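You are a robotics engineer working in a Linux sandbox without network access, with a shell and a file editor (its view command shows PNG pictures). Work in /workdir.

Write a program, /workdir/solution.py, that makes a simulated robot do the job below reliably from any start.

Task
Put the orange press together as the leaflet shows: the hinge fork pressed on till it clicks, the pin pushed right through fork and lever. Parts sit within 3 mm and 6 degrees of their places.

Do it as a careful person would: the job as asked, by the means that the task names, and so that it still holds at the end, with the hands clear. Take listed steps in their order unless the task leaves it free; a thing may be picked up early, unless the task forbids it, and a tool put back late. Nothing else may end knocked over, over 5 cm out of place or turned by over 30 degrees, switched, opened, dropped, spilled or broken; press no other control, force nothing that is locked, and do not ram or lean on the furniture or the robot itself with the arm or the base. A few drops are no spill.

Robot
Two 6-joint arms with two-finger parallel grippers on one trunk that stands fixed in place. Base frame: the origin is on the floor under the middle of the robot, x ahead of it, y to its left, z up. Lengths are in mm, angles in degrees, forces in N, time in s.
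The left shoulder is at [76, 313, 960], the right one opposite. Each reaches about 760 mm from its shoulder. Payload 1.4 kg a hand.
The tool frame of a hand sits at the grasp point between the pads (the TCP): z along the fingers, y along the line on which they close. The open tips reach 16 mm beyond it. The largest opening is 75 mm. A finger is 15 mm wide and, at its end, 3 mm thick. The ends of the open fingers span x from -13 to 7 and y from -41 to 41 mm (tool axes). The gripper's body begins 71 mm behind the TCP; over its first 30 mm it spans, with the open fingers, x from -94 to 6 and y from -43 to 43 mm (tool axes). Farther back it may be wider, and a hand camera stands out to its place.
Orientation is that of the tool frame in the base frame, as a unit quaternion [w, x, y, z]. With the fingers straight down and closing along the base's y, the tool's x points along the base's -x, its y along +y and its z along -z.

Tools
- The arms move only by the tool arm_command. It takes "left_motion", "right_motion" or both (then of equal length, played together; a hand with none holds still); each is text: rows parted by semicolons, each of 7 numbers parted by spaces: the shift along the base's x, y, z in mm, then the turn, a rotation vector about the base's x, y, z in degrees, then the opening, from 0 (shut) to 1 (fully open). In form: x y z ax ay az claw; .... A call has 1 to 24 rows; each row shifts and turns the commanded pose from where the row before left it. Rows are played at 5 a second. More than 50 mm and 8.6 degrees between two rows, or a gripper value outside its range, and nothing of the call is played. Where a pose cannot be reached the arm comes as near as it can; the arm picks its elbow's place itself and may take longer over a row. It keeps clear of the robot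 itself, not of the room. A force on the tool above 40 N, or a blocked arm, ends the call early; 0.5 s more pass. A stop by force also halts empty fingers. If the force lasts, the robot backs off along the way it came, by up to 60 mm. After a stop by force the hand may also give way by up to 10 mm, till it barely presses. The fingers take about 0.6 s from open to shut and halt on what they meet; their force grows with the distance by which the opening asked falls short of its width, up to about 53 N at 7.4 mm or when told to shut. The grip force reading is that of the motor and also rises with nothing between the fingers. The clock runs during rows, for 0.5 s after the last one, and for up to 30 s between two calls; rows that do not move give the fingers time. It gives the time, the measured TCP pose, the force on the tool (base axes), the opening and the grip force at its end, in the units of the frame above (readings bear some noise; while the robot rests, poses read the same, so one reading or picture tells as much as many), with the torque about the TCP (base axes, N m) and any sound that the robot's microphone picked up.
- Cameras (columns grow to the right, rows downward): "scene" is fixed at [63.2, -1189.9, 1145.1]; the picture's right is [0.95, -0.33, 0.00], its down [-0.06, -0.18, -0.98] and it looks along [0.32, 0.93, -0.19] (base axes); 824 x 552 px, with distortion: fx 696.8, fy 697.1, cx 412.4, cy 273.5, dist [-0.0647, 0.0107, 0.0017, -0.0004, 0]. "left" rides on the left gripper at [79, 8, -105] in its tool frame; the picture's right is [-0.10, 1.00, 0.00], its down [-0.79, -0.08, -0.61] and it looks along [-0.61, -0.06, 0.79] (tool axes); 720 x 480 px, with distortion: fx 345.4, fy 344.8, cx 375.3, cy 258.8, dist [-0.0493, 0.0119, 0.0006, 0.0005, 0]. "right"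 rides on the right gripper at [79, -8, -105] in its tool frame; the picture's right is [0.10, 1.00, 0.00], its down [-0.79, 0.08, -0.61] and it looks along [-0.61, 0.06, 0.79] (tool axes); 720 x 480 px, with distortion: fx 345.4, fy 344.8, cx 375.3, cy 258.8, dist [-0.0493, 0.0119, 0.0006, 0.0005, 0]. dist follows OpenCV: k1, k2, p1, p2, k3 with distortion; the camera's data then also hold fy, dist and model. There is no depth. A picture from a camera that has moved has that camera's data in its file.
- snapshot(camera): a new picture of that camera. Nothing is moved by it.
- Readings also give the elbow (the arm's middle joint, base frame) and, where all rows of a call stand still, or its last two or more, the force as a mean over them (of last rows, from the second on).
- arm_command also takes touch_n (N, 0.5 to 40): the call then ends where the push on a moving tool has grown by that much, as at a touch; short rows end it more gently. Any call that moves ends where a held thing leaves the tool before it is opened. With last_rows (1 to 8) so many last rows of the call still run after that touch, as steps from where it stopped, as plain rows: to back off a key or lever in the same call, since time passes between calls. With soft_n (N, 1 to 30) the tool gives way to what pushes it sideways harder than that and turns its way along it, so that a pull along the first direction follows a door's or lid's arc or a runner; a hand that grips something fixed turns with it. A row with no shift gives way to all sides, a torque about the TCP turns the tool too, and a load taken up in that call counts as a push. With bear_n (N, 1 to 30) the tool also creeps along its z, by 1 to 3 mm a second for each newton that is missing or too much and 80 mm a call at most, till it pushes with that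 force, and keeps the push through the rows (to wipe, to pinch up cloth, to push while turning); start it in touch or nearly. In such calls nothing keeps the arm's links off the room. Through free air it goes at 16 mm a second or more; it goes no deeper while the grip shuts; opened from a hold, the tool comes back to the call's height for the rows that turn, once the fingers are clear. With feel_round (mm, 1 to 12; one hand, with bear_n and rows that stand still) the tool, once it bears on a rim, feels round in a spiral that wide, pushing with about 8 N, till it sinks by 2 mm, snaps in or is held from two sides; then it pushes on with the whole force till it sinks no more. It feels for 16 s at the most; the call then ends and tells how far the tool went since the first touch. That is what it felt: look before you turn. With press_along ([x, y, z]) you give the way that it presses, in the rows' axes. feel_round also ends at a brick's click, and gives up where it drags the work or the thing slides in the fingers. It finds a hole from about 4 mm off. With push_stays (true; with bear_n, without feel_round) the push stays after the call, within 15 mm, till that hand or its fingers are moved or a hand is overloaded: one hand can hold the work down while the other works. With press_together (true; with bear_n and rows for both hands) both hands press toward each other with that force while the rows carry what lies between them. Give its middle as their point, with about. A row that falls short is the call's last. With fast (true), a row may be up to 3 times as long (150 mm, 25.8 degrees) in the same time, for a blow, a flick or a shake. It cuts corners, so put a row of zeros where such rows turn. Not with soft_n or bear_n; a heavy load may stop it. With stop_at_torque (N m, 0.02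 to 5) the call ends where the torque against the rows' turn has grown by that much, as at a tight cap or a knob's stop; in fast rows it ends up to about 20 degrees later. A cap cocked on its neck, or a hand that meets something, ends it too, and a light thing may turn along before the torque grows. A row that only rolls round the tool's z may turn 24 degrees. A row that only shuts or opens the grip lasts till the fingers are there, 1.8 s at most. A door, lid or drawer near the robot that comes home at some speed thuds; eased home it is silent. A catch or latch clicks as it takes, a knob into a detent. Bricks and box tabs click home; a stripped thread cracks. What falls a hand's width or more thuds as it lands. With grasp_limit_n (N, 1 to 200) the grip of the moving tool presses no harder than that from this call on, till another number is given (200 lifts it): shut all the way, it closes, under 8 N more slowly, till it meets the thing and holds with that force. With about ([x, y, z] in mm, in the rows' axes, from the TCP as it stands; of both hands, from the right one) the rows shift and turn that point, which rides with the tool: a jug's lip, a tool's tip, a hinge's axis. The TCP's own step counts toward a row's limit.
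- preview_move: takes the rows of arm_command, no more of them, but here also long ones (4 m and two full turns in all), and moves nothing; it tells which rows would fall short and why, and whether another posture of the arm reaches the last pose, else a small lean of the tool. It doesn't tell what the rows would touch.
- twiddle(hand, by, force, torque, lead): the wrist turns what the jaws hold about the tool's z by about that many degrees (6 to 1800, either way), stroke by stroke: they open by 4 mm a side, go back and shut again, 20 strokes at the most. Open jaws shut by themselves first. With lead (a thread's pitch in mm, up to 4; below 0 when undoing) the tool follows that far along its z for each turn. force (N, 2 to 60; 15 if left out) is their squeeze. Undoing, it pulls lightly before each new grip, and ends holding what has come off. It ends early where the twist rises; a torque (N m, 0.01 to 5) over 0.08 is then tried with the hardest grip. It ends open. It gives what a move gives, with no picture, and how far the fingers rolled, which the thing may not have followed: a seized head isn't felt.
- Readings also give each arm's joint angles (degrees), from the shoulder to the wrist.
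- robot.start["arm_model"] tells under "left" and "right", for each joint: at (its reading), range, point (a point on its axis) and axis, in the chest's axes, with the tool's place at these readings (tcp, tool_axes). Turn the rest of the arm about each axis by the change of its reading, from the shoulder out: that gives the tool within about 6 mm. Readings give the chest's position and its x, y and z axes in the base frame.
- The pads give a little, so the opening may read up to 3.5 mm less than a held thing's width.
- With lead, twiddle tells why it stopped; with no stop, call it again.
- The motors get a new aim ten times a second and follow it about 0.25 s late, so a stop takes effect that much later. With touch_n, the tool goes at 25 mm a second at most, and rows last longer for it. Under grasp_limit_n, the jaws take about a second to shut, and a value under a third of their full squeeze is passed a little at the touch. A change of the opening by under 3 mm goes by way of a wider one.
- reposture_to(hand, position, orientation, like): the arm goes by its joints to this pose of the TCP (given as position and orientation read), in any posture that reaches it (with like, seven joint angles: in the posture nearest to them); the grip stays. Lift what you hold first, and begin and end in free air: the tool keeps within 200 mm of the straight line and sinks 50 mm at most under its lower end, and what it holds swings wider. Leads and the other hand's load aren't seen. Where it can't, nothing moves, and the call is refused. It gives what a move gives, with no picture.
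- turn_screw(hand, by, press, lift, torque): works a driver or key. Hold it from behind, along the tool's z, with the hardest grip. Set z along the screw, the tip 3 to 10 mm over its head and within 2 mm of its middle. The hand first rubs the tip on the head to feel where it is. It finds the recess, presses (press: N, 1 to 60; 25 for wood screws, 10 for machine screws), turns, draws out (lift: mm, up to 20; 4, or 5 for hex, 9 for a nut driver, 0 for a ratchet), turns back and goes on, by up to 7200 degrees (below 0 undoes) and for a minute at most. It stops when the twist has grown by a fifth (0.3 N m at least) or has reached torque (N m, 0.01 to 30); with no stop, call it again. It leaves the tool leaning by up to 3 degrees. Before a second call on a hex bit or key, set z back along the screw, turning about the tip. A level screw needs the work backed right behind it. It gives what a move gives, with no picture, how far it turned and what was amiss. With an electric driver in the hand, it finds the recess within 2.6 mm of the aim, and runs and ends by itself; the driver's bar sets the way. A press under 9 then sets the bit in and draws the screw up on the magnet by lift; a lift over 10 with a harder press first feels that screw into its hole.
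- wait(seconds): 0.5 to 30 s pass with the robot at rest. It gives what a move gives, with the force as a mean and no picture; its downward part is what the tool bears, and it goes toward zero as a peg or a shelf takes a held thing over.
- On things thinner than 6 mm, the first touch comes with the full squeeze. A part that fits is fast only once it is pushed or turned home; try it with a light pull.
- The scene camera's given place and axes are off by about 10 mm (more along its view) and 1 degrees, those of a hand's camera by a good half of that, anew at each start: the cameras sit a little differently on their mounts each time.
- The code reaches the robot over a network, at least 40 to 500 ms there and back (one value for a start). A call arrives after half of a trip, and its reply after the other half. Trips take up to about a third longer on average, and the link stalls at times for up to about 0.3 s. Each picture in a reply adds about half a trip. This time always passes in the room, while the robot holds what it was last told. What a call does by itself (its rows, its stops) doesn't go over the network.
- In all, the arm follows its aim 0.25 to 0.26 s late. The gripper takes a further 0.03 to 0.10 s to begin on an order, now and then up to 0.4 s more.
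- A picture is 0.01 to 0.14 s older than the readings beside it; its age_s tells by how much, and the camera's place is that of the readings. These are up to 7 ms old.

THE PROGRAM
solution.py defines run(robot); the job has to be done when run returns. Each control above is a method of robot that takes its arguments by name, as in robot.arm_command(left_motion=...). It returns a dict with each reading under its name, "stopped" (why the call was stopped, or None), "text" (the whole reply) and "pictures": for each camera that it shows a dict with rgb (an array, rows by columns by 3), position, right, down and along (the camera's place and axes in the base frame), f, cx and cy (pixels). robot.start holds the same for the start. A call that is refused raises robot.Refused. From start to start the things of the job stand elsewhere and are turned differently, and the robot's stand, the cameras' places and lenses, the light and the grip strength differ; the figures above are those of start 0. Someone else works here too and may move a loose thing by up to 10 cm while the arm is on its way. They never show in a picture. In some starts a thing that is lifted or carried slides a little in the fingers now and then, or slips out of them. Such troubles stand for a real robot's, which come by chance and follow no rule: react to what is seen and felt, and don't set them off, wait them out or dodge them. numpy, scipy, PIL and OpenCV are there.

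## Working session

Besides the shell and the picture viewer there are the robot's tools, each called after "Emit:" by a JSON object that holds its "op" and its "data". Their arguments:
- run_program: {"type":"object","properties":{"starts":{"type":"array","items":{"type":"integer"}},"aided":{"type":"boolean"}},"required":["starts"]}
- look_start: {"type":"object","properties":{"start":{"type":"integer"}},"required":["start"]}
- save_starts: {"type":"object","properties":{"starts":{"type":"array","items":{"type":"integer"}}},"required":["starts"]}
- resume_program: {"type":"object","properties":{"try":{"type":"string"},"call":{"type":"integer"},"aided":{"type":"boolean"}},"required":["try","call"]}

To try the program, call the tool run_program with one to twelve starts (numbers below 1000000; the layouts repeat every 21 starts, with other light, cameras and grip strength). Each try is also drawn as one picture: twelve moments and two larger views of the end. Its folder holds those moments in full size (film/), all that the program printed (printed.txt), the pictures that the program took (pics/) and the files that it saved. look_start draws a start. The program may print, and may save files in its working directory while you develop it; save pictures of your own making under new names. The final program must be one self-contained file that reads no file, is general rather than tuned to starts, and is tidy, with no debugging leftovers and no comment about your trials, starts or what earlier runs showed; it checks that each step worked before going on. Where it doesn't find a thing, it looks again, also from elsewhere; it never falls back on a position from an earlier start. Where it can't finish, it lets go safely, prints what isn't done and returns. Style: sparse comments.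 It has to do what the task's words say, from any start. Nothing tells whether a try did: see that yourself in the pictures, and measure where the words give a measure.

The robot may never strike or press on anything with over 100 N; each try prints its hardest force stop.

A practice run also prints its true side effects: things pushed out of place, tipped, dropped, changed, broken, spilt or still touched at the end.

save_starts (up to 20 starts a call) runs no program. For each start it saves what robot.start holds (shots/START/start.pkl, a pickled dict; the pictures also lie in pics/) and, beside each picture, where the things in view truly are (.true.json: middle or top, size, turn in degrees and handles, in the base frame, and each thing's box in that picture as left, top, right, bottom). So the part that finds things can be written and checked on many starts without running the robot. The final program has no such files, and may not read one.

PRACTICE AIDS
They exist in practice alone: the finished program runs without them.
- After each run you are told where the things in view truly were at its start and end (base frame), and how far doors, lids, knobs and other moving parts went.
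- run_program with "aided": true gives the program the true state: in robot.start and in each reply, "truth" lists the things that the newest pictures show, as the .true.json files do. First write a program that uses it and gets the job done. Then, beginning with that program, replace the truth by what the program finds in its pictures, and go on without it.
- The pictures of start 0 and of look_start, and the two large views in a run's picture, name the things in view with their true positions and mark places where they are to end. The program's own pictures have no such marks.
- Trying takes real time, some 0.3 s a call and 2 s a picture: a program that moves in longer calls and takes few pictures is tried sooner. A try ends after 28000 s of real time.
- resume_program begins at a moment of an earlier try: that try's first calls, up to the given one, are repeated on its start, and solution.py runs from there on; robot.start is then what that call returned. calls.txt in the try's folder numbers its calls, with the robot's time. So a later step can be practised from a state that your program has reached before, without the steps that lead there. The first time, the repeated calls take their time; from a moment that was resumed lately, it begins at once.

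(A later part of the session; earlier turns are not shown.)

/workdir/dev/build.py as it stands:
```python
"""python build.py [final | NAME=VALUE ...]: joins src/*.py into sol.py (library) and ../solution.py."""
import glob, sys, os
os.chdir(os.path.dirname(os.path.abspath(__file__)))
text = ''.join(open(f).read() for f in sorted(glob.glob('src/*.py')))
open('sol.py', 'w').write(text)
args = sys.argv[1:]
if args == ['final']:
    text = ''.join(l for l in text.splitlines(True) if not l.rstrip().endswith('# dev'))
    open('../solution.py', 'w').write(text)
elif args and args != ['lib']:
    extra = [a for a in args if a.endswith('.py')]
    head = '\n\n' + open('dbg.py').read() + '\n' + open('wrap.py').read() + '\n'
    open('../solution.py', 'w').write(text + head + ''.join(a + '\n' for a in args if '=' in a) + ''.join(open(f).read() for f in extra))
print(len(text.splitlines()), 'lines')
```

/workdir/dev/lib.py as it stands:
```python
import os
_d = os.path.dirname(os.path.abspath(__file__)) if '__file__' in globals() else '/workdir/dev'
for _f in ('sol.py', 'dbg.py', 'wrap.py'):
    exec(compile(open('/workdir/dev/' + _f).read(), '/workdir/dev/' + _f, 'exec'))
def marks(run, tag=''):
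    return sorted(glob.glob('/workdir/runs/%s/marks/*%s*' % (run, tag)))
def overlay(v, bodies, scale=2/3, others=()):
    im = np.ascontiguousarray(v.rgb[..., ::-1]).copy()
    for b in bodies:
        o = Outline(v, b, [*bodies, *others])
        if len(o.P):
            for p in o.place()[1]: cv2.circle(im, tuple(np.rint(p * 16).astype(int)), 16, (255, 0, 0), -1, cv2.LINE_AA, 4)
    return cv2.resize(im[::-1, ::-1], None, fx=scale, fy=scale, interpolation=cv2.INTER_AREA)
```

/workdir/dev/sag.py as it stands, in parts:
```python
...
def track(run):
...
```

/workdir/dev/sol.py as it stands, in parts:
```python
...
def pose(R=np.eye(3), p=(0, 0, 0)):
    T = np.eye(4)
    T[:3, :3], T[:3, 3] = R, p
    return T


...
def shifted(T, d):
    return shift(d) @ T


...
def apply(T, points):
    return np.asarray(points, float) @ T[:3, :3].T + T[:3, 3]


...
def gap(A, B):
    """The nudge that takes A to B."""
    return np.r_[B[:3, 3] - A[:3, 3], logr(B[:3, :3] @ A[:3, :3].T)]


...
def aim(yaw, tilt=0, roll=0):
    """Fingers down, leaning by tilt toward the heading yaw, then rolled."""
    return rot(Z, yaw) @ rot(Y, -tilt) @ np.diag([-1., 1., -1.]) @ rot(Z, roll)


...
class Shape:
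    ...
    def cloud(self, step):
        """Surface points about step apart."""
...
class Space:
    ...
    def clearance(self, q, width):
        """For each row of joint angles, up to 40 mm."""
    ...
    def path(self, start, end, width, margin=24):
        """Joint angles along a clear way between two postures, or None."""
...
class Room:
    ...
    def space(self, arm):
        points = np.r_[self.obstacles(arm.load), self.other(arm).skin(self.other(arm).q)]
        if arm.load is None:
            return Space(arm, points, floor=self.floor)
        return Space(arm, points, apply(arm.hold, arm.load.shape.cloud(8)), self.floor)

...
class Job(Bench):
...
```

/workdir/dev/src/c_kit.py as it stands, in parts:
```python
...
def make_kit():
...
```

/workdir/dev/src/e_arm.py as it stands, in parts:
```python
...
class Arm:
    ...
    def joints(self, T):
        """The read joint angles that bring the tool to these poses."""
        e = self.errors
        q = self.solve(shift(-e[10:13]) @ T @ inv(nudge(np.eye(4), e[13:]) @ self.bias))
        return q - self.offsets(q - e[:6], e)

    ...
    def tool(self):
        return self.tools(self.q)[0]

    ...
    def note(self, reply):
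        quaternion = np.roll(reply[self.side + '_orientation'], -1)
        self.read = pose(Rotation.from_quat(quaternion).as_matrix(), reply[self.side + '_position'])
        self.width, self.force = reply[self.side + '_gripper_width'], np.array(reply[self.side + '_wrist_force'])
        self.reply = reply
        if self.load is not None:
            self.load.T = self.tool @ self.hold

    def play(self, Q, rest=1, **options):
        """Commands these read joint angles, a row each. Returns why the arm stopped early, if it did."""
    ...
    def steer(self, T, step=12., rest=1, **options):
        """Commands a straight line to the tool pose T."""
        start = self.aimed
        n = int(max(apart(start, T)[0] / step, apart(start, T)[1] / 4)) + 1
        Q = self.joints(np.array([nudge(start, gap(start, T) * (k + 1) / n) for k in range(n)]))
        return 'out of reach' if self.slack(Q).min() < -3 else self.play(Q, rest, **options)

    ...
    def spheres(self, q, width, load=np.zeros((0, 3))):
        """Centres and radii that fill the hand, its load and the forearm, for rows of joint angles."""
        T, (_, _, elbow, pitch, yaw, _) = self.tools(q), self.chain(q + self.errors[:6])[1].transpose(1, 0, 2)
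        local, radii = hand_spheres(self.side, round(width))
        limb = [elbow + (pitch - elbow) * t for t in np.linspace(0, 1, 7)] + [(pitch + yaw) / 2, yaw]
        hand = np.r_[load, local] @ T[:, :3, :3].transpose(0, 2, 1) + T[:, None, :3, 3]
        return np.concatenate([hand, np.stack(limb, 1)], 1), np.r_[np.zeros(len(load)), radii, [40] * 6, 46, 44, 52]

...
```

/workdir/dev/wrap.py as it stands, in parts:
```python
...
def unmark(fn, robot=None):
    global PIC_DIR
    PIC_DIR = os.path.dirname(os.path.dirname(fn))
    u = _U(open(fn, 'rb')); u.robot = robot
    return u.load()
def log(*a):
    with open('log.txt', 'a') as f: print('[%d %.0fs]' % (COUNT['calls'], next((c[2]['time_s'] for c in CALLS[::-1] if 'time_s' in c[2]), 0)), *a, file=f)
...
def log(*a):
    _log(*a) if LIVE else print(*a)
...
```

```bash
cd /workdir/dev; cat > /tmp/t.py <<'E'
exec(open('/workdir/dev/lib.py').read())
run='016_start5'
F=pickle.load(open('/workdir/runs/%s/fits.pkl'%run,'rb'))
files=sorted((f for f in glob.glob('/workdir/runs/%s/pics/*.png'%run) if not os.path.basename(f).startswith('000')), key=lambda f: int(os.path.basename(f).split('_')[0]))
ims=[]
for c,t,o in F:
    if c in (283,287): ims.append(cv2.imread(files[o[0]['source']])[::-1,::-1]); print(c,len(o[0]['P']))
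cv2.imwrite('/tmp/a.png',np.hstack(ims))
kit=make_kit()
for n,p in kit.items(): print(n,len(p.holds),len(p.grasps))
for g in kit['lever'].grasps:
    if g.cost<2: print(g.T[:3,3],g.T[:3,0],g.T[:3,2])
print(marks('016_start5','plan_lever')[0],marks('016_start7','plan_lever')[0],marks('016_start8','plan_lever')[0])
E
python /tmp/t.py
```

```text
283 111
287 90
sleeve 336 336
ring 404 289
funnel 600 350
strainer 378 378
fork 216 216
lever 414 300
pin 240 240
[-63.6   0.   59.2] [-0.8  0.  -0.6] [ 0.6  0.  -0.8]
[-62.3   0.   59.8] [-0.9  0.  -0.5] [ 0.5  0.  -0.9]
[-64.1   0.   58.9] [0.9 0.  0.5] [ 0.5  0.  -0.9]
[-60.9   0.   60.2] [-1.   0.  -0.3] [ 0.3  0.  -1. ]
[-62.8   0.   59.6] [1.  0.  0.3] [ 0.3  0.  -1. ]
[-59.5   0.   60.3] [-1.   0.  -0.1] [ 0.1  0.  -1. ]
[-61.5   0.   60.1] [1.  0.  0.1] [ 0.1  0.  -1. ]
[-58.1   0.   60.2] [-1.   0.   0.1] [-0.1  0.  -1. ]
[-60.1   0.   60.3] [ 1.   0.  -0.1] [-0.1  0.  -1. ]
[-56.8   0.   59.8] [-1.   0.   0.2] [-0.2  0.  -1. ]
[-58.7   0.   60.3] [ 1.   0.  -0.2] [-0.2  0.  -1. ]
[-55.5   0.   59.2] [-0.9  0.   0.4] [-0.4  0.  -0.9]
[-57.3   0.   60. ] [ 0.9  0.  -0.4] [-0.4  0.  -0.9]
[-54.4   0.   58.4] [-0.8  0.   0.5] [-0.5  0.  -0.8]
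[-56.    0.   59.5] [ 0.8  0.  -0.5] [-0.5  0.  -0.8]
[-53.4   0.   57.4] [-0.7  0.   0.7] [-0.7  0.  -0.7]
[-54.8   0.   58.8] [ 0.7  0.  -0.7] [-0.7  0.  -0.7]
[-52.6   0.   56.2] [-0.6  0.   0.8] [-0.8  0.  -0.6]
[-53.8   0.   57.8] [ 0.6  0.  -0.8] [-0.8  0.  -0.6]
[-52.   0.  55.] [-0.5  0.   0.9] [-0.9  0.  -0.5]
[-52.9   0.   56.7] [ 0.5  0.  -0.9] [-0.9  0.  -0.5]
[-90.7   0.   58.9] [-0.5  0.  -0.8] [ 0.8  0.  -0.5]
[-89.7   0.   59.8] [-0.7  0.  -0.7] [ 0.7  0.  -0.7]
[-88.5   0.   60.6] [-0.8  0.  -0.6] [ 0.6  0.  -0.8]
[-87.2   0.   61.2] [-0.9  0.  -0.5] [ 0.5  0.  -0.9]
[-89.    0.   60.3] [0.9 0.  0.5] [ 0.5  0.  -0.9]
[-85.9   0.   61.6] [-1.   0.  -0.3] [ 0.3  0.  -1. ]
[-87.8   0.   61. ] [1.  0.  0.3] [ 0.3  0.  -1. ]
[-84.5   0.   61.7] [-1.   0.  -0.1] [ 0.1  0.  -1. ]
[-86.5   0.   61.5] [1.  0.  0.1] [ 0.1  0.  -1. ]
[-83.1   0.   61.6] [-1.   0.   0.1] [-0.1  0.  -1. ]
[-85.1   0.   61.7] [ 1.   0.  -0.1] [-0.1  0.  -1. ]
[-81.7   0.   61.2] [-1.   0.   0.2] [-0.2  0.  -1. ]
[-83.7   0.   61.7] [ 1.   0.  -0.2] [-0.2  0.  -1. ]
[-80.5   0.   60.6] [-0.9  0.   0.4] [-0.4  0.  -0.9]
[-82.3   0.   61.4] [ 0.9  0.  -0.4] [-0.4  0.  -0.9]
[-79.3   0.   59.8] [-0.8  0.   0.5] [-0.5  0.  -0.8]
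[-81.    0.   60.9] [ 0.8  0.  -0.5] [-0.5  0.  -0.8]
[-78.3   0.   58.8] [-0.7  0.   0.7] [-0.7  0.  -0.7]
[-79.8   0.   60.2] [ 0.7  0.  -0.7] [-0.7  0.  -0.7]
[-77.5   0.   57.6] [-0.6  0.   0.8] [-0.8  0.  -0.6]
[-78.7   0.   59.2] [ 0.6  0.  -0.8] [-0.8  0.  -0.6]
[-77.8   0.   58.1] [ 0.5  0.  -0.9] [-0.9  0.  -0.5]
[-115.6    0.    60.2] [-0.5  0.  -0.8] [ 0.8  0.  -0.5]
[-114.6    0.    61.2] [-0.7  0.  -0.7] [ 0.7  0.  -0.7]
[-116.     0.    59.8] [0.7 0.  0.7] [ 0.7  0.  -0.7]
[-113.5    0.    62. ] [-0.8  0.  -0.6] [ 0.6  0.  -0.8]
[-115.1    0.    60.8] [0.8 0.  0.6] [ 0.6  0.  -0.8]
[-112.2    0.    62.6] [-0.9  0.  -0.5] [ 0.5  0.  -0.9]
[-114.     0.    61.7] [0.9 0.  0.5] [ 0.5  0.  -0.9]
[-110.8    0.    63. ] [-1.   0.  -0.3] [ 0.3  0.  -1. ]
[-112.8    0.    62.4] [1.  0.  0.3] [ 0.3  0.  -1. ]
[-109.4    0.    63.1] [-1.   0.  -0.1] [ 0.1  0.  -1. ]
[-111.4    0.    62.9] [1.  0.  0.1] [ 0.1  0.  -1. ]
[-108.    0.   63.] [-1.   0.   0.1] [-0.1  0.  -1. ]
[-110.     0.    63.1] [ 1.   0.  -0.1] [-0.1  0.  -1. ]
[-106.7    0.    62.6] [-1.   0.   0.2] [-0.2  0.  -1. ]
[-108.6    0.    63. ] [ 1.   0.  -0.2] [-0.2  0.  -1. ]
[-105.4    0.    62. ] [-0.9  0.   0.4] [-0.4  0.  -0.9]
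[-107.3    0.    62.8] [ 0.9  0.  -0.4] [-0.4  0.  -0.9]
[-104.3    0.    61.2] [-0.8  0.   0.5] [-0.5  0.  -0.8]
[-105.9    0.    62.3] [ 0.8  0.  -0.5] [-0.5  0.  -0.8]
[-104.7    0.    61.5] [ 0.7  0.  -0.7] [-0.7  0.  -0.7]
/workdir/runs/016_start5/marks/019_plan_lever_c279.pkl /workdir/runs/016_start7/marks/019_plan_lever_c320.pkl /workdir/runs/016_start8/marks/022_plan_lever_c303.pkl
```

View /tmp/a.png

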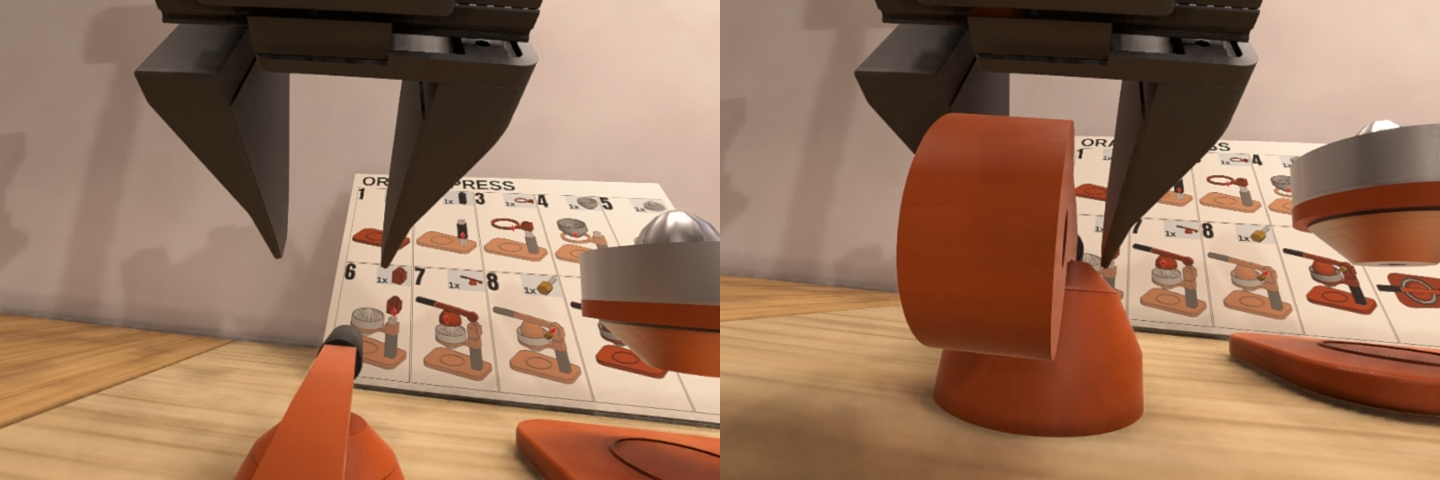

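```bash
cd /workdir/dev; cat > /tmp/t.py <<'E'
import sys; sys.argv=['x']
exec(open('/workdir/dev/sag.py').read().split("if __name__")[0])
np.set_printoptions(precision=2,floatmode='fixed',sign=' ')
D=[]
for run in ('016_start7','016_start8','016_start5'):
    last=None
    for i,s,held,qc,q,prev,n,rest,cmd,read,arm in track(run):
        if last and n==5 and last[3]==5 and held and np.abs(qc-last[1]).max()<.03:
            D.append((np.degrees(qc-last[1]),np.degrees(q-last[2])))
            if run=='016_start8' and 323<i<348: print(i,np.degrees(qc-last[1]),np.degrees(q-last[2]),np.degrees(qc-q))
        last=(i,qc,q,n)
A,B=np.array(D).transpose(1,0,2)
print(len(A))
for j in range(6): print(j,'cmd rms %.2f'%A[:,j].std(),'slope %.2f'%(A[:,j]@B[:,j]/(A[:,j]@A[:,j])),'resid %.3f'%(B-A)[:,j].std(),'stuck %.2f'%np.mean(np.abs(B[:,j])<.02))
E
python /tmp/t.py
```

```text
324 [-0.21 -0.24 -0.47  0.05  0.28 -0.03] [-0.27  0.17 -0.51  0.77  0.58  0.05] [-0.22 -0.71 -0.57 -0.65  0.05 -0.13]
325 [ 0.00 -0.38 -0.06 -0.57 -0.18 -0.08] [-0.10 -0.61  1.33 -1.12  0.08 -0.19] [-0.11 -0.48 -1.96 -0.09 -0.20 -0.01]
326 [ 0.08  0.11 -1.13  0.33 -0.24  0.08] [ 0.10 -0.21 -0.17  0.40 -0.09  0.03] [-0.13 -0.16 -2.93 -0.16 -0.35  0.04]
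327 [ 0.00  0.28 -1.00  0.01 -0.16  0.06] [ 0.00  0.21 -1.65  0.38 -0.06  0.10] [-0.13 -0.10 -2.27 -0.53 -0.45 -0.01]
328 [ 0.00  0.11  0.33 -0.30 -0.11 -0.02] [ 0.04  0.50  0.24 -0.35 -0.13 -0.10] [-0.17 -0.49 -2.19 -0.48 -0.43  0.07]
329 [-0.03 -0.29  0.13 -0.02 -0.01  0.06] [-0.14  0.23 -0.37  0.30 -0.08  0.12] [-0.06 -1.01 -1.68 -0.80 -0.36  0.02]
332 [ 0.46  0.08 -0.63  0.61  1.30  0.86] [ 0.47 -0.24  0.42  0.04  1.07  0.54] [-0.07 -0.69 -2.73 -0.22 -0.13  0.33]
333 [ 0.03  0.20 -0.84  0.47  0.50  0.32] [ 0.13  0.13 -1.30  0.64  0.71  0.75] [-0.16 -0.61 -2.27 -0.40 -0.34 -0.09]
334 [-0.07  0.10  0.20 -0.05 -0.07 -0.27] [-0.25 -0.09  0.72 -0.29 -0.50 -0.50] [ 0.03 -0.42 -2.79 -0.15  0.09  0.13]
335 [ 0.14  0.17 -0.38  0.18  0.33  0.12] [ 0.31  0.35 -0.89  0.38  0.62  0.05] [-0.15 -0.60 -2.28 -0.35 -0.20  0.21]
336 [-0.12 -0.11  0.33 -0.12 -0.16  0.09] [-0.12  0.08 -0.15  0.22 -0.05  0.30] [-0.15 -0.79 -1.81 -0.69 -0.31 -0.01]
339 [ 0.17 -0.58  1.20 -0.85  0.09  0.04] [ 0.10 -0.53  1.67 -1.15  0.02  0.02] [-0.09 -0.84 -2.27 -0.39 -0.24  0.02]
340 [ 0.01 -0.15 -0.14  0.03  0.07 -0.01] [ 0.13 -0.67  0.70 -0.51  0.01  0.04] [-0.21 -0.32 -3.11  0.15 -0.18 -0.03]
341 [-0.09  0.39 -0.70  0.44  0.06 -0.04] [-0.16  0.15 -1.39  0.65 -0.08 -0.07] [-0.14 -0.08 -2.42 -0.06 -0.05 -0.01]
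342 [ 0.03  0.27  0.41 -0.08  0.12  0.01] [-0.05  0.40  1.22 -0.33  0.10 -0.13] [-0.07 -0.21 -3.23  0.19 -0.02  0.13]
343 [ 0.07 -0.06 -0.56  0.18  0.05  0.12] [ 0.15  0.13 -1.67  1.04  0.13  0.05] [-0.15 -0.40 -2.12 -0.67 -0.10  0.21]
344 [-0.05 -0.16  0.77 -0.65 -0.06  0.08] [-0.05 -0.12  1.11 -1.19 -0.12  0.38] [-0.16 -0.43 -2.45 -0.13 -0.04 -0.09]
227
0 cmd rms 0.09 slope 1.01 resid 0.074 stuck 0.15
1 cmd rms 0.24 slope 0.98 resid 0.265 stuck 0.06
2 cmd rms 0.56 slope 1.34 resid 0.656 stuck 0.02
3 cmd rms 0.46 slope 1.31 resid 0.524 stuck 0.01
4 cmd rms 0.25 slope 0.91 resid 0.151 stuck 0.15
5 cmd rms 0.20 slope 0.92 resid 0.156 stuck 0.15
```

```bash
cd /workdir/dev; cat > x5.py <<'E'

def _work(self):
    arm = self.arms[1]
    out = []
    for p, R in (((500, -40, 990), aim(25, 30)), ((450, -150, 990), aim(20, 5))):
        T = pose(R, p)
        g = arm.joints(T)[0]
        arm.play(np.linspace(arm.q, g, 8))
        log('posture', np.degrees(g))
        up = arm.joints(shifted(T, 12 * Z))[0] - g
        log('up', np.degrees(up))
        wide = np.sign(up) * np.maximum(np.abs(up), np.radians([.5, 1.2, 2.5, 2, .8, .8]))
        variants = {'now': np.outer([1, 1, .5, 0], up), 'slow': np.outer([1, 1, .7, .45, .3, .2, .12, .06, .03, 0], up),
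                    'wide': np.outer([1, 1, .5, 0], wide), 'wideslow': np.outer([1, 1, .7, .45, .3, .2, .12, .06, .03, 0], wide),
                    'dither': np.outer([(-.8) ** k for k in range(14)] + [0], wide),
                    'dither2': np.outer(np.repeat([(-.72) ** k for k in range(10)] + [0], 2), wide)}
        for name, rows in variants.items():
            Q, P, D = [], [], []
            for k in range(8):
                arm.play(g + rows + self.rng.normal(0, .003, 6) * np.r_[np.ones(len(rows) - 3), 0, 0, 0][:, None])
                Q.append(np.degrees(arm.q - g)); P.append(gap(T, arm.tool)[:3])
                if k % 2:
                    arm.steer(shifted(T, -8 * Z), 2); D.append(gap(T, arm.tool)[:3] - P[-1])
            np.set_printoptions(precision=2)
            log(name, 'mean', np.mean(Q, 0), 'sd', np.std(Q, 0), 'pos sd', np.std(P, 0), 'veer', np.mean(D, 0), np.std(D, 0))
Job.work = _work
E
python build.py x5.py
```

```text
1799 lines
```

Emit:
{"op": "run_program", "data": {"starts": [5]}}

```text
start 5: the program ran to its end; ended at 273 s after 146 calls; force stops 0; side effects: none; picture: runs/017_start5/film.png
truly, at the start (base frame, mm): column sleeve middle [380.0, -131.0, 777.0], turned -165.0 degrees; ring bracket middle [593.0, -295.0, 757.0], turned 114.0 degrees; juice funnel middle [665.0, 327.0, 771.0], turned -37.0 degrees; cone strainer middle [414.0, 269.0, 765.0], turned -69.0 degrees; press lever middle [508.0, 154.0, 774.0], turned -179.0 degrees; hinge pin middle [435.0, -95.0, 749.0], turned 174.0 degrees; hinge fork middle [421.0, -284.0, 768.0], turned -178.0 degrees; clay griddle middle [440.0, -530.0, 755.0], turned -70.0 degrees; orange press base middle [565.0, -48.0, 812.0], turned -90.0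 degrees; brazier base middle [491.0, -735.0, 799.0], turned -90.0 degrees; pot frame middle [625.0, -510.0, 750.0], turned -90.0 degrees
truly, at the end (base frame, mm): column sleeve middle [380.0, -131.0, 777.0], turned -165.0 degrees; ring bracket middle [593.0, -295.0, 757.0], turned 114.0 degrees; juice funnel middle [665.0, 327.0, 771.0], turned -37.0 degrees; cone strainer middle [414.0, 269.0, 765.0], turned -69.0 degrees; press lever middle [508.0, 154.0, 774.0], turned -179.0 degrees; hinge pin middle [435.0, -95.0, 749.0], turned 174.0 degrees; hinge fork middle [421.0, -284.0, 768.0], turned -178.0 degrees; orange press base middle [565.0, -48.0, 812.0], turned -90.0 degrees
done
cpu 1 []
```

```bash
cd /workdir/dev; sed 's/  */ /g' ../runs/017_start5/log.txt
```

```text
[1 4s] posture [31.1 38.1 53.7 57.9 93.1 5.3]
[1 4s] up [ 0. 1. -4.5 3.5 0. 0. ]
[13 24s] now mean [-0.06 0.55 -0.36 0.38 -0.16 -0.03] sd [0.03 0.14 0.24 0.19 0.03 0.05] pos sd [0.43 0.14 0.84] veer [-0. -0. -7.31] [0.47 0.33 0.56]
[25 53s] slow mean [-0. 0.71 -0.81 0.63 0.01 0.05] sd [0.04 0.22 0.32 0.26 0.07 0.08] pos sd [0.29 0.35 0.77] veer [-0.35 -0.25 -8.47] [0.21 0.33 0.5 ]
[37 72s] wide mean [-0.03 0.79 -0.55 0.44 0.05 -0.06] sd [0.04 0.22 0.37 0.26 0.05 0.06] pos sd [0.4 0.37 0.67] veer [-0.43 0.02 -6.93] [0.4 0.19 0.69]
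[49 101s] wideslow mean [-0.01 0.83 -0.93 0.66 0.06 -0.07] sd [0.03 0.37 0.65 0.44 0.1 0.08] pos sd [0.72 0.35 0.99] veer [ 0.55 0.15 -7.8 ] [0.72 0.27 1.4 ]
[61 138s] dither mean [ 0.01 0.89 -1.33 0.7 0.08 -0.1 ] sd [0.04 0.22 0.32 0.25 0.07 0.08] pos sd [0.25 0.28 1.41] veer [ 0.11 -0.12 -9.46] [0.33 0.15 1.05]
[73 187s] dither2 mean [ 0.06 1.01 -1.31 0.72 0.15 -0.17] sd [0.04 0.19 0.24 0.21 0.13 0.06] pos sd [0.28 0.54 1.54] veer [ 0.03 -0.09 -8.56] [0.18 0.1 0.97]
[74 189s] posture [21. 43.72 40.91 90.28 90.09 0.97]
[74 189s] up [ 0. 2.39 -7.22 4.83 0. 0. ]
[86 203s] now mean [ 0.93 -1.8 1.4 -2.42 0.41 0.31] sd [0.06 1.05 0.32 0.34 0.05 0.04] pos sd [2.02 0.51 6.9 ] veer [ 0.04 -0.09 -8.95] [0.18 0.13 1.26]
[98 217s] slow mean [ 1.2 -5.1 2.42 -2.32 0.37 0.28] sd [0.13 0.68 0.49 0.34 0.02 0.06] pos sd [1.75 0.52 4.19] veer [ 0.02 0.11 -10.27] [0.23 0.34 0.73]
[110 231s] wide mean [ 1.23 -8.14 3.74 -2.57 0.15 0.14] sd [0.09 0.89 0.56 0.26 0.08 0.17] pos sd [1.91 1.07 4.33] veer [ 0.22 0.23 -8.82] [0.3 0.23 0.55]
[122 245s] wideslow mean [ 1.18 -10.53 4.52 -2.38 0.04 -0.04] sd [0.05 0.6 0.34 0.21 0.06 0.05] pos sd [1.34 0.41 4.08] veer [ 0.22 0.21 -9.27] [0.22 0.64 1.9 ]
[134 259s] dither mean [ 1.23 -12.62 4.97 -2.4 -0.08 0.04] sd [0.06 0.62 0.4 0.23 0.07 0.08] pos sd [1.26 0.35 2.95] veer [ -0.18 -0.19 -10.34] [0.27 0.32 1.14]
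[146 273s] dither2 mean [ 1.33 -14.78 5.83 -2.58 -0.19 -0.07] sd [0.1 0.62 0.4 0.2 0.11 0.14] pos sd [1.71 0.39 2.99] veer [ 0.28 -0.09 -10.06] [0.45 0.29 0.48]
```

```bash
cd /workdir/dev; cat > /tmp/t.py <<'E'
exec(open('/workdir/dev/lib.py').read())
C=pickle.load(open('/workdir/runs/017_start5/calls.pkl','rb'))
print([l for l in C[76][2]['text'].split('\n') if not l.startswith('left')]); print(C[76][2].keys())
job=unmark(marks('016_start7','end')[0]); print(np.degrees(job.arms[0].range).T)
import collections,re
cnt=collections.Counter()
for f in glob.glob('/workdir/runs/01[5-7]*/calls.pkl'):
    for k,kw,r in pickle.load(open(f,'rb')):
        for l in r['text'].split('\n'):
            cnt[re.sub(r'-?[\d.]+','#',l).split(':')[0][:90] if not l.startswith(('note','stop')) else re.sub(r'-?[\d.]+','#',l)[:150]]+=1
for k,v in cnt.most_common(): 
    if v<2000: print(v,k)
E
python /tmp/t.py
```

```text
['time_s: 192.6', 'right_position: [454.9, -142.5, 980.8]', 'right_orientation: [0.058, -0.178, 0.982, 0.006]', 'right_wrist_force: [1.4, 0.9, 0.4]', 'right_ft_torque: [-0.02, 0.02, -0.01]', 'right_gripper_width: 74.8', 'right_grip_force: 0.0', 'right_joint angles: [21.8, 42.6, 0.0, 45.0, 85.8, 90.6, 1.3]', 'right_elbow: [244.5, -224.0, 1154.9]', "right joints allow a turn about the tool's z of: [120.0, -120.0]", 'chest position: [-0.0, -0.1, 959.8]', 'chest axes: [[1.0, 0.0, 0.0], [0.0, 1.0, 0.0], [0.0, 0.0, 1.0]]']
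dict_keys(['stopped', 'text', 'time_s', 'left_position', 'left_orientation', 'left_wrist_force', 'left_ft_torque', 'left_gripper_width', 'left_grip_force', 'left_joint angles', 'left_elbow', 'right_position', 'right_orientation', 'right_wrist_force', 'right_ft_torque', 'right_gripper_width', 'right_grip_force', 'right_joint angles', 'right_elbow', "right joints allow a turn about the tool's z of", 'chest position', 'chest axes'])
[[-148.  -88.    2.  -88.    2. -118.]
 [ 173.  118.  175.   88.  178.  118.]]
1589 time_s
1589 left_position
1589 left_orientation
1589 left_wrist_force
1589 left_ft_torque
1589 left_gripper_width
1589 left_grip_force
1589 left_joint angles
1589 left_elbow
1589 right_position
1589 right_orientation
1589 right_wrist_force
1589 right_ft_torque
1589 right_gripper_width
1589 right_grip_force
1589 right_joint angles
1589 right_elbow
1589 chest position
1589 chest axes
1139 right joints allow a turn about the tool's z of
911 taken
483 left_mean force
483 right_mean force
450 left joints allow a turn about the tool's z of
50 right hand out of reach, approached as far as the arm can
3 heard
1 stopped in row # (right hand): the force on the tool changed by as much as was asked; the commanded pose now lies on the row's line, as far along as t
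```

```bash
cd /workdir/dev; cat > /tmp/t.py <<'E'
import pickle,glob
for f in sorted(glob.glob('/workdir/runs/01[5-7]*/calls.pkl')):
    n=0
    for i,(k,kw,r) in enumerate(pickle.load(open(f,'rb'))):
        for l in r['text'].split('\n'):
            if 'out of reach' in l or l.startswith('stopped'):
                n+=1
                if n<3: print(f[14:24],i+1,l,r['stopped'],[x for x in r if 'reach' in x])
    print(f,n)
E
python /tmp/t.py
```

```text
/workdir/runs/015_start2/calls.pkl 0
/workdir/runs/015_start5/calls.pkl 0
015_start7 176 right hand out of reach, approached as far as the arm can: row 15 (row 15: the arm would meet the other arm; short by 3.0 mm and 0.0 degrees) None ['right hand out of reach, approached as far as the arm can']
/workdir/runs/015_start7/calls.pkl 1
/workdir/runs/015_start8/calls.pkl 0
/workdir/runs/016_start2/calls.pkl 0
/workdir/runs/016_start5/calls.pkl 0
/workdir/runs/016_start7/calls.pkl 0
016_start8 584 stopped in row 6 (right hand): the force on the tool changed by as much as was asked; the commanded pose now lies on the row's line, as far along as the tool got stopped in row 6 (right hand): the force on the tool changed by as much as was asked; the commanded pose now lies on the row's line, as far along as the tool got []
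/workdir/runs/016_start8/calls.pkl 1
017_start5 74 right hand out of reach, approached as far as the arm can: row 8 (row 8: joint 4 at its end (1 is at the shoulder); short by 8.0 mm and 2.0 degrees) None ['right hand out of reach, approached as far as the arm can']
017_start5 75 right hand out of reach, approached as far as the arm can: row 1 (row 1: joint 4 at its end (1 is at the shoulder); short by 10.0 mm and 0.0 degrees) None ['right hand out of reach, approached as far as the arm can']
/workdir/runs/017_start5/calls.pkl 49
```

```bash
cd /workdir/dev; cat > /tmp/t.py <<'E'
exec(open('/workdir/dev/lib.py').read())
job=unmark(marks('016_start7','end')[0]); a=job.arms[0]
C=pickle.load(open('/workdir/runs/016_start7/calls.pkl','rb'))
print('leaflet',job.leaflet and job.leaflet.T[:3,3], 'base',job.base.T[:3,3])
L=cKDTree(apply(job.leaflet.T,job.leaflet.shape.cloud(5)))
for i in (331,333,334,335,336,337):
    a.note(C[i][2]); c,r=a.spheres(a.q[None],23); d=L.query(c[0])[0]-r
    print(i+1,job.space(a).clearance(a.q[None],23),d.min(),d.argmin(),len(d),a.force,a.tool[:3,3],a.tool[:3,2])
E
python /tmp/t.py; cp ../runs/016_start7/film/$(ls ../runs/016_start7/film | tail -1) /tmp/a.png; grep -o '"name": "orange press leaflet[^}]*' ../shots/7/pics/000_scene.true.json | head -1; tr -d '\n ' < ../shots/7/pics/000_scene.true.json | grep -o 'orangepressleaflet[^}]*'
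```

```text
leaflet [689.3  14.1 744. ] base [568.6 -67.5 740. ]
332 [30.3] 135.29771263803818 3 332 [-0.1  0.5 -3. ] [530.9 182.4 830.8] [ 0.1 -0.5 -0.9]
334 [6.1] 213.61114758929222 281 332 [-2.1  1.3 -3.1] [548.1  76.4 968.6] [ 0.4  0.1 -0.9]
335 [-1.1] 204.88466730500187 281 332 [-0.6  1.2 -0.2] [551.1  75.1 956.3] [ 0.4  0.1 -0.9]
336 [-2.] 203.9230981825191 281 332 [-4.6  1.8 -2.5] [551.7  75.  955.5] [ 0.4  0.1 -0.9]
337 [40.] 135.4086506048244 1 332 [-7.5 -0.2 -4.1] [561.5 179.8 879.6] [ 0.1 -0.5 -0.8]
338 [40.] 128.849986529841 2 332 [ 0.5 -1.  -2.4] [561.3 184.5 869.6] [ 0.1 -0.6 -0.8]
```

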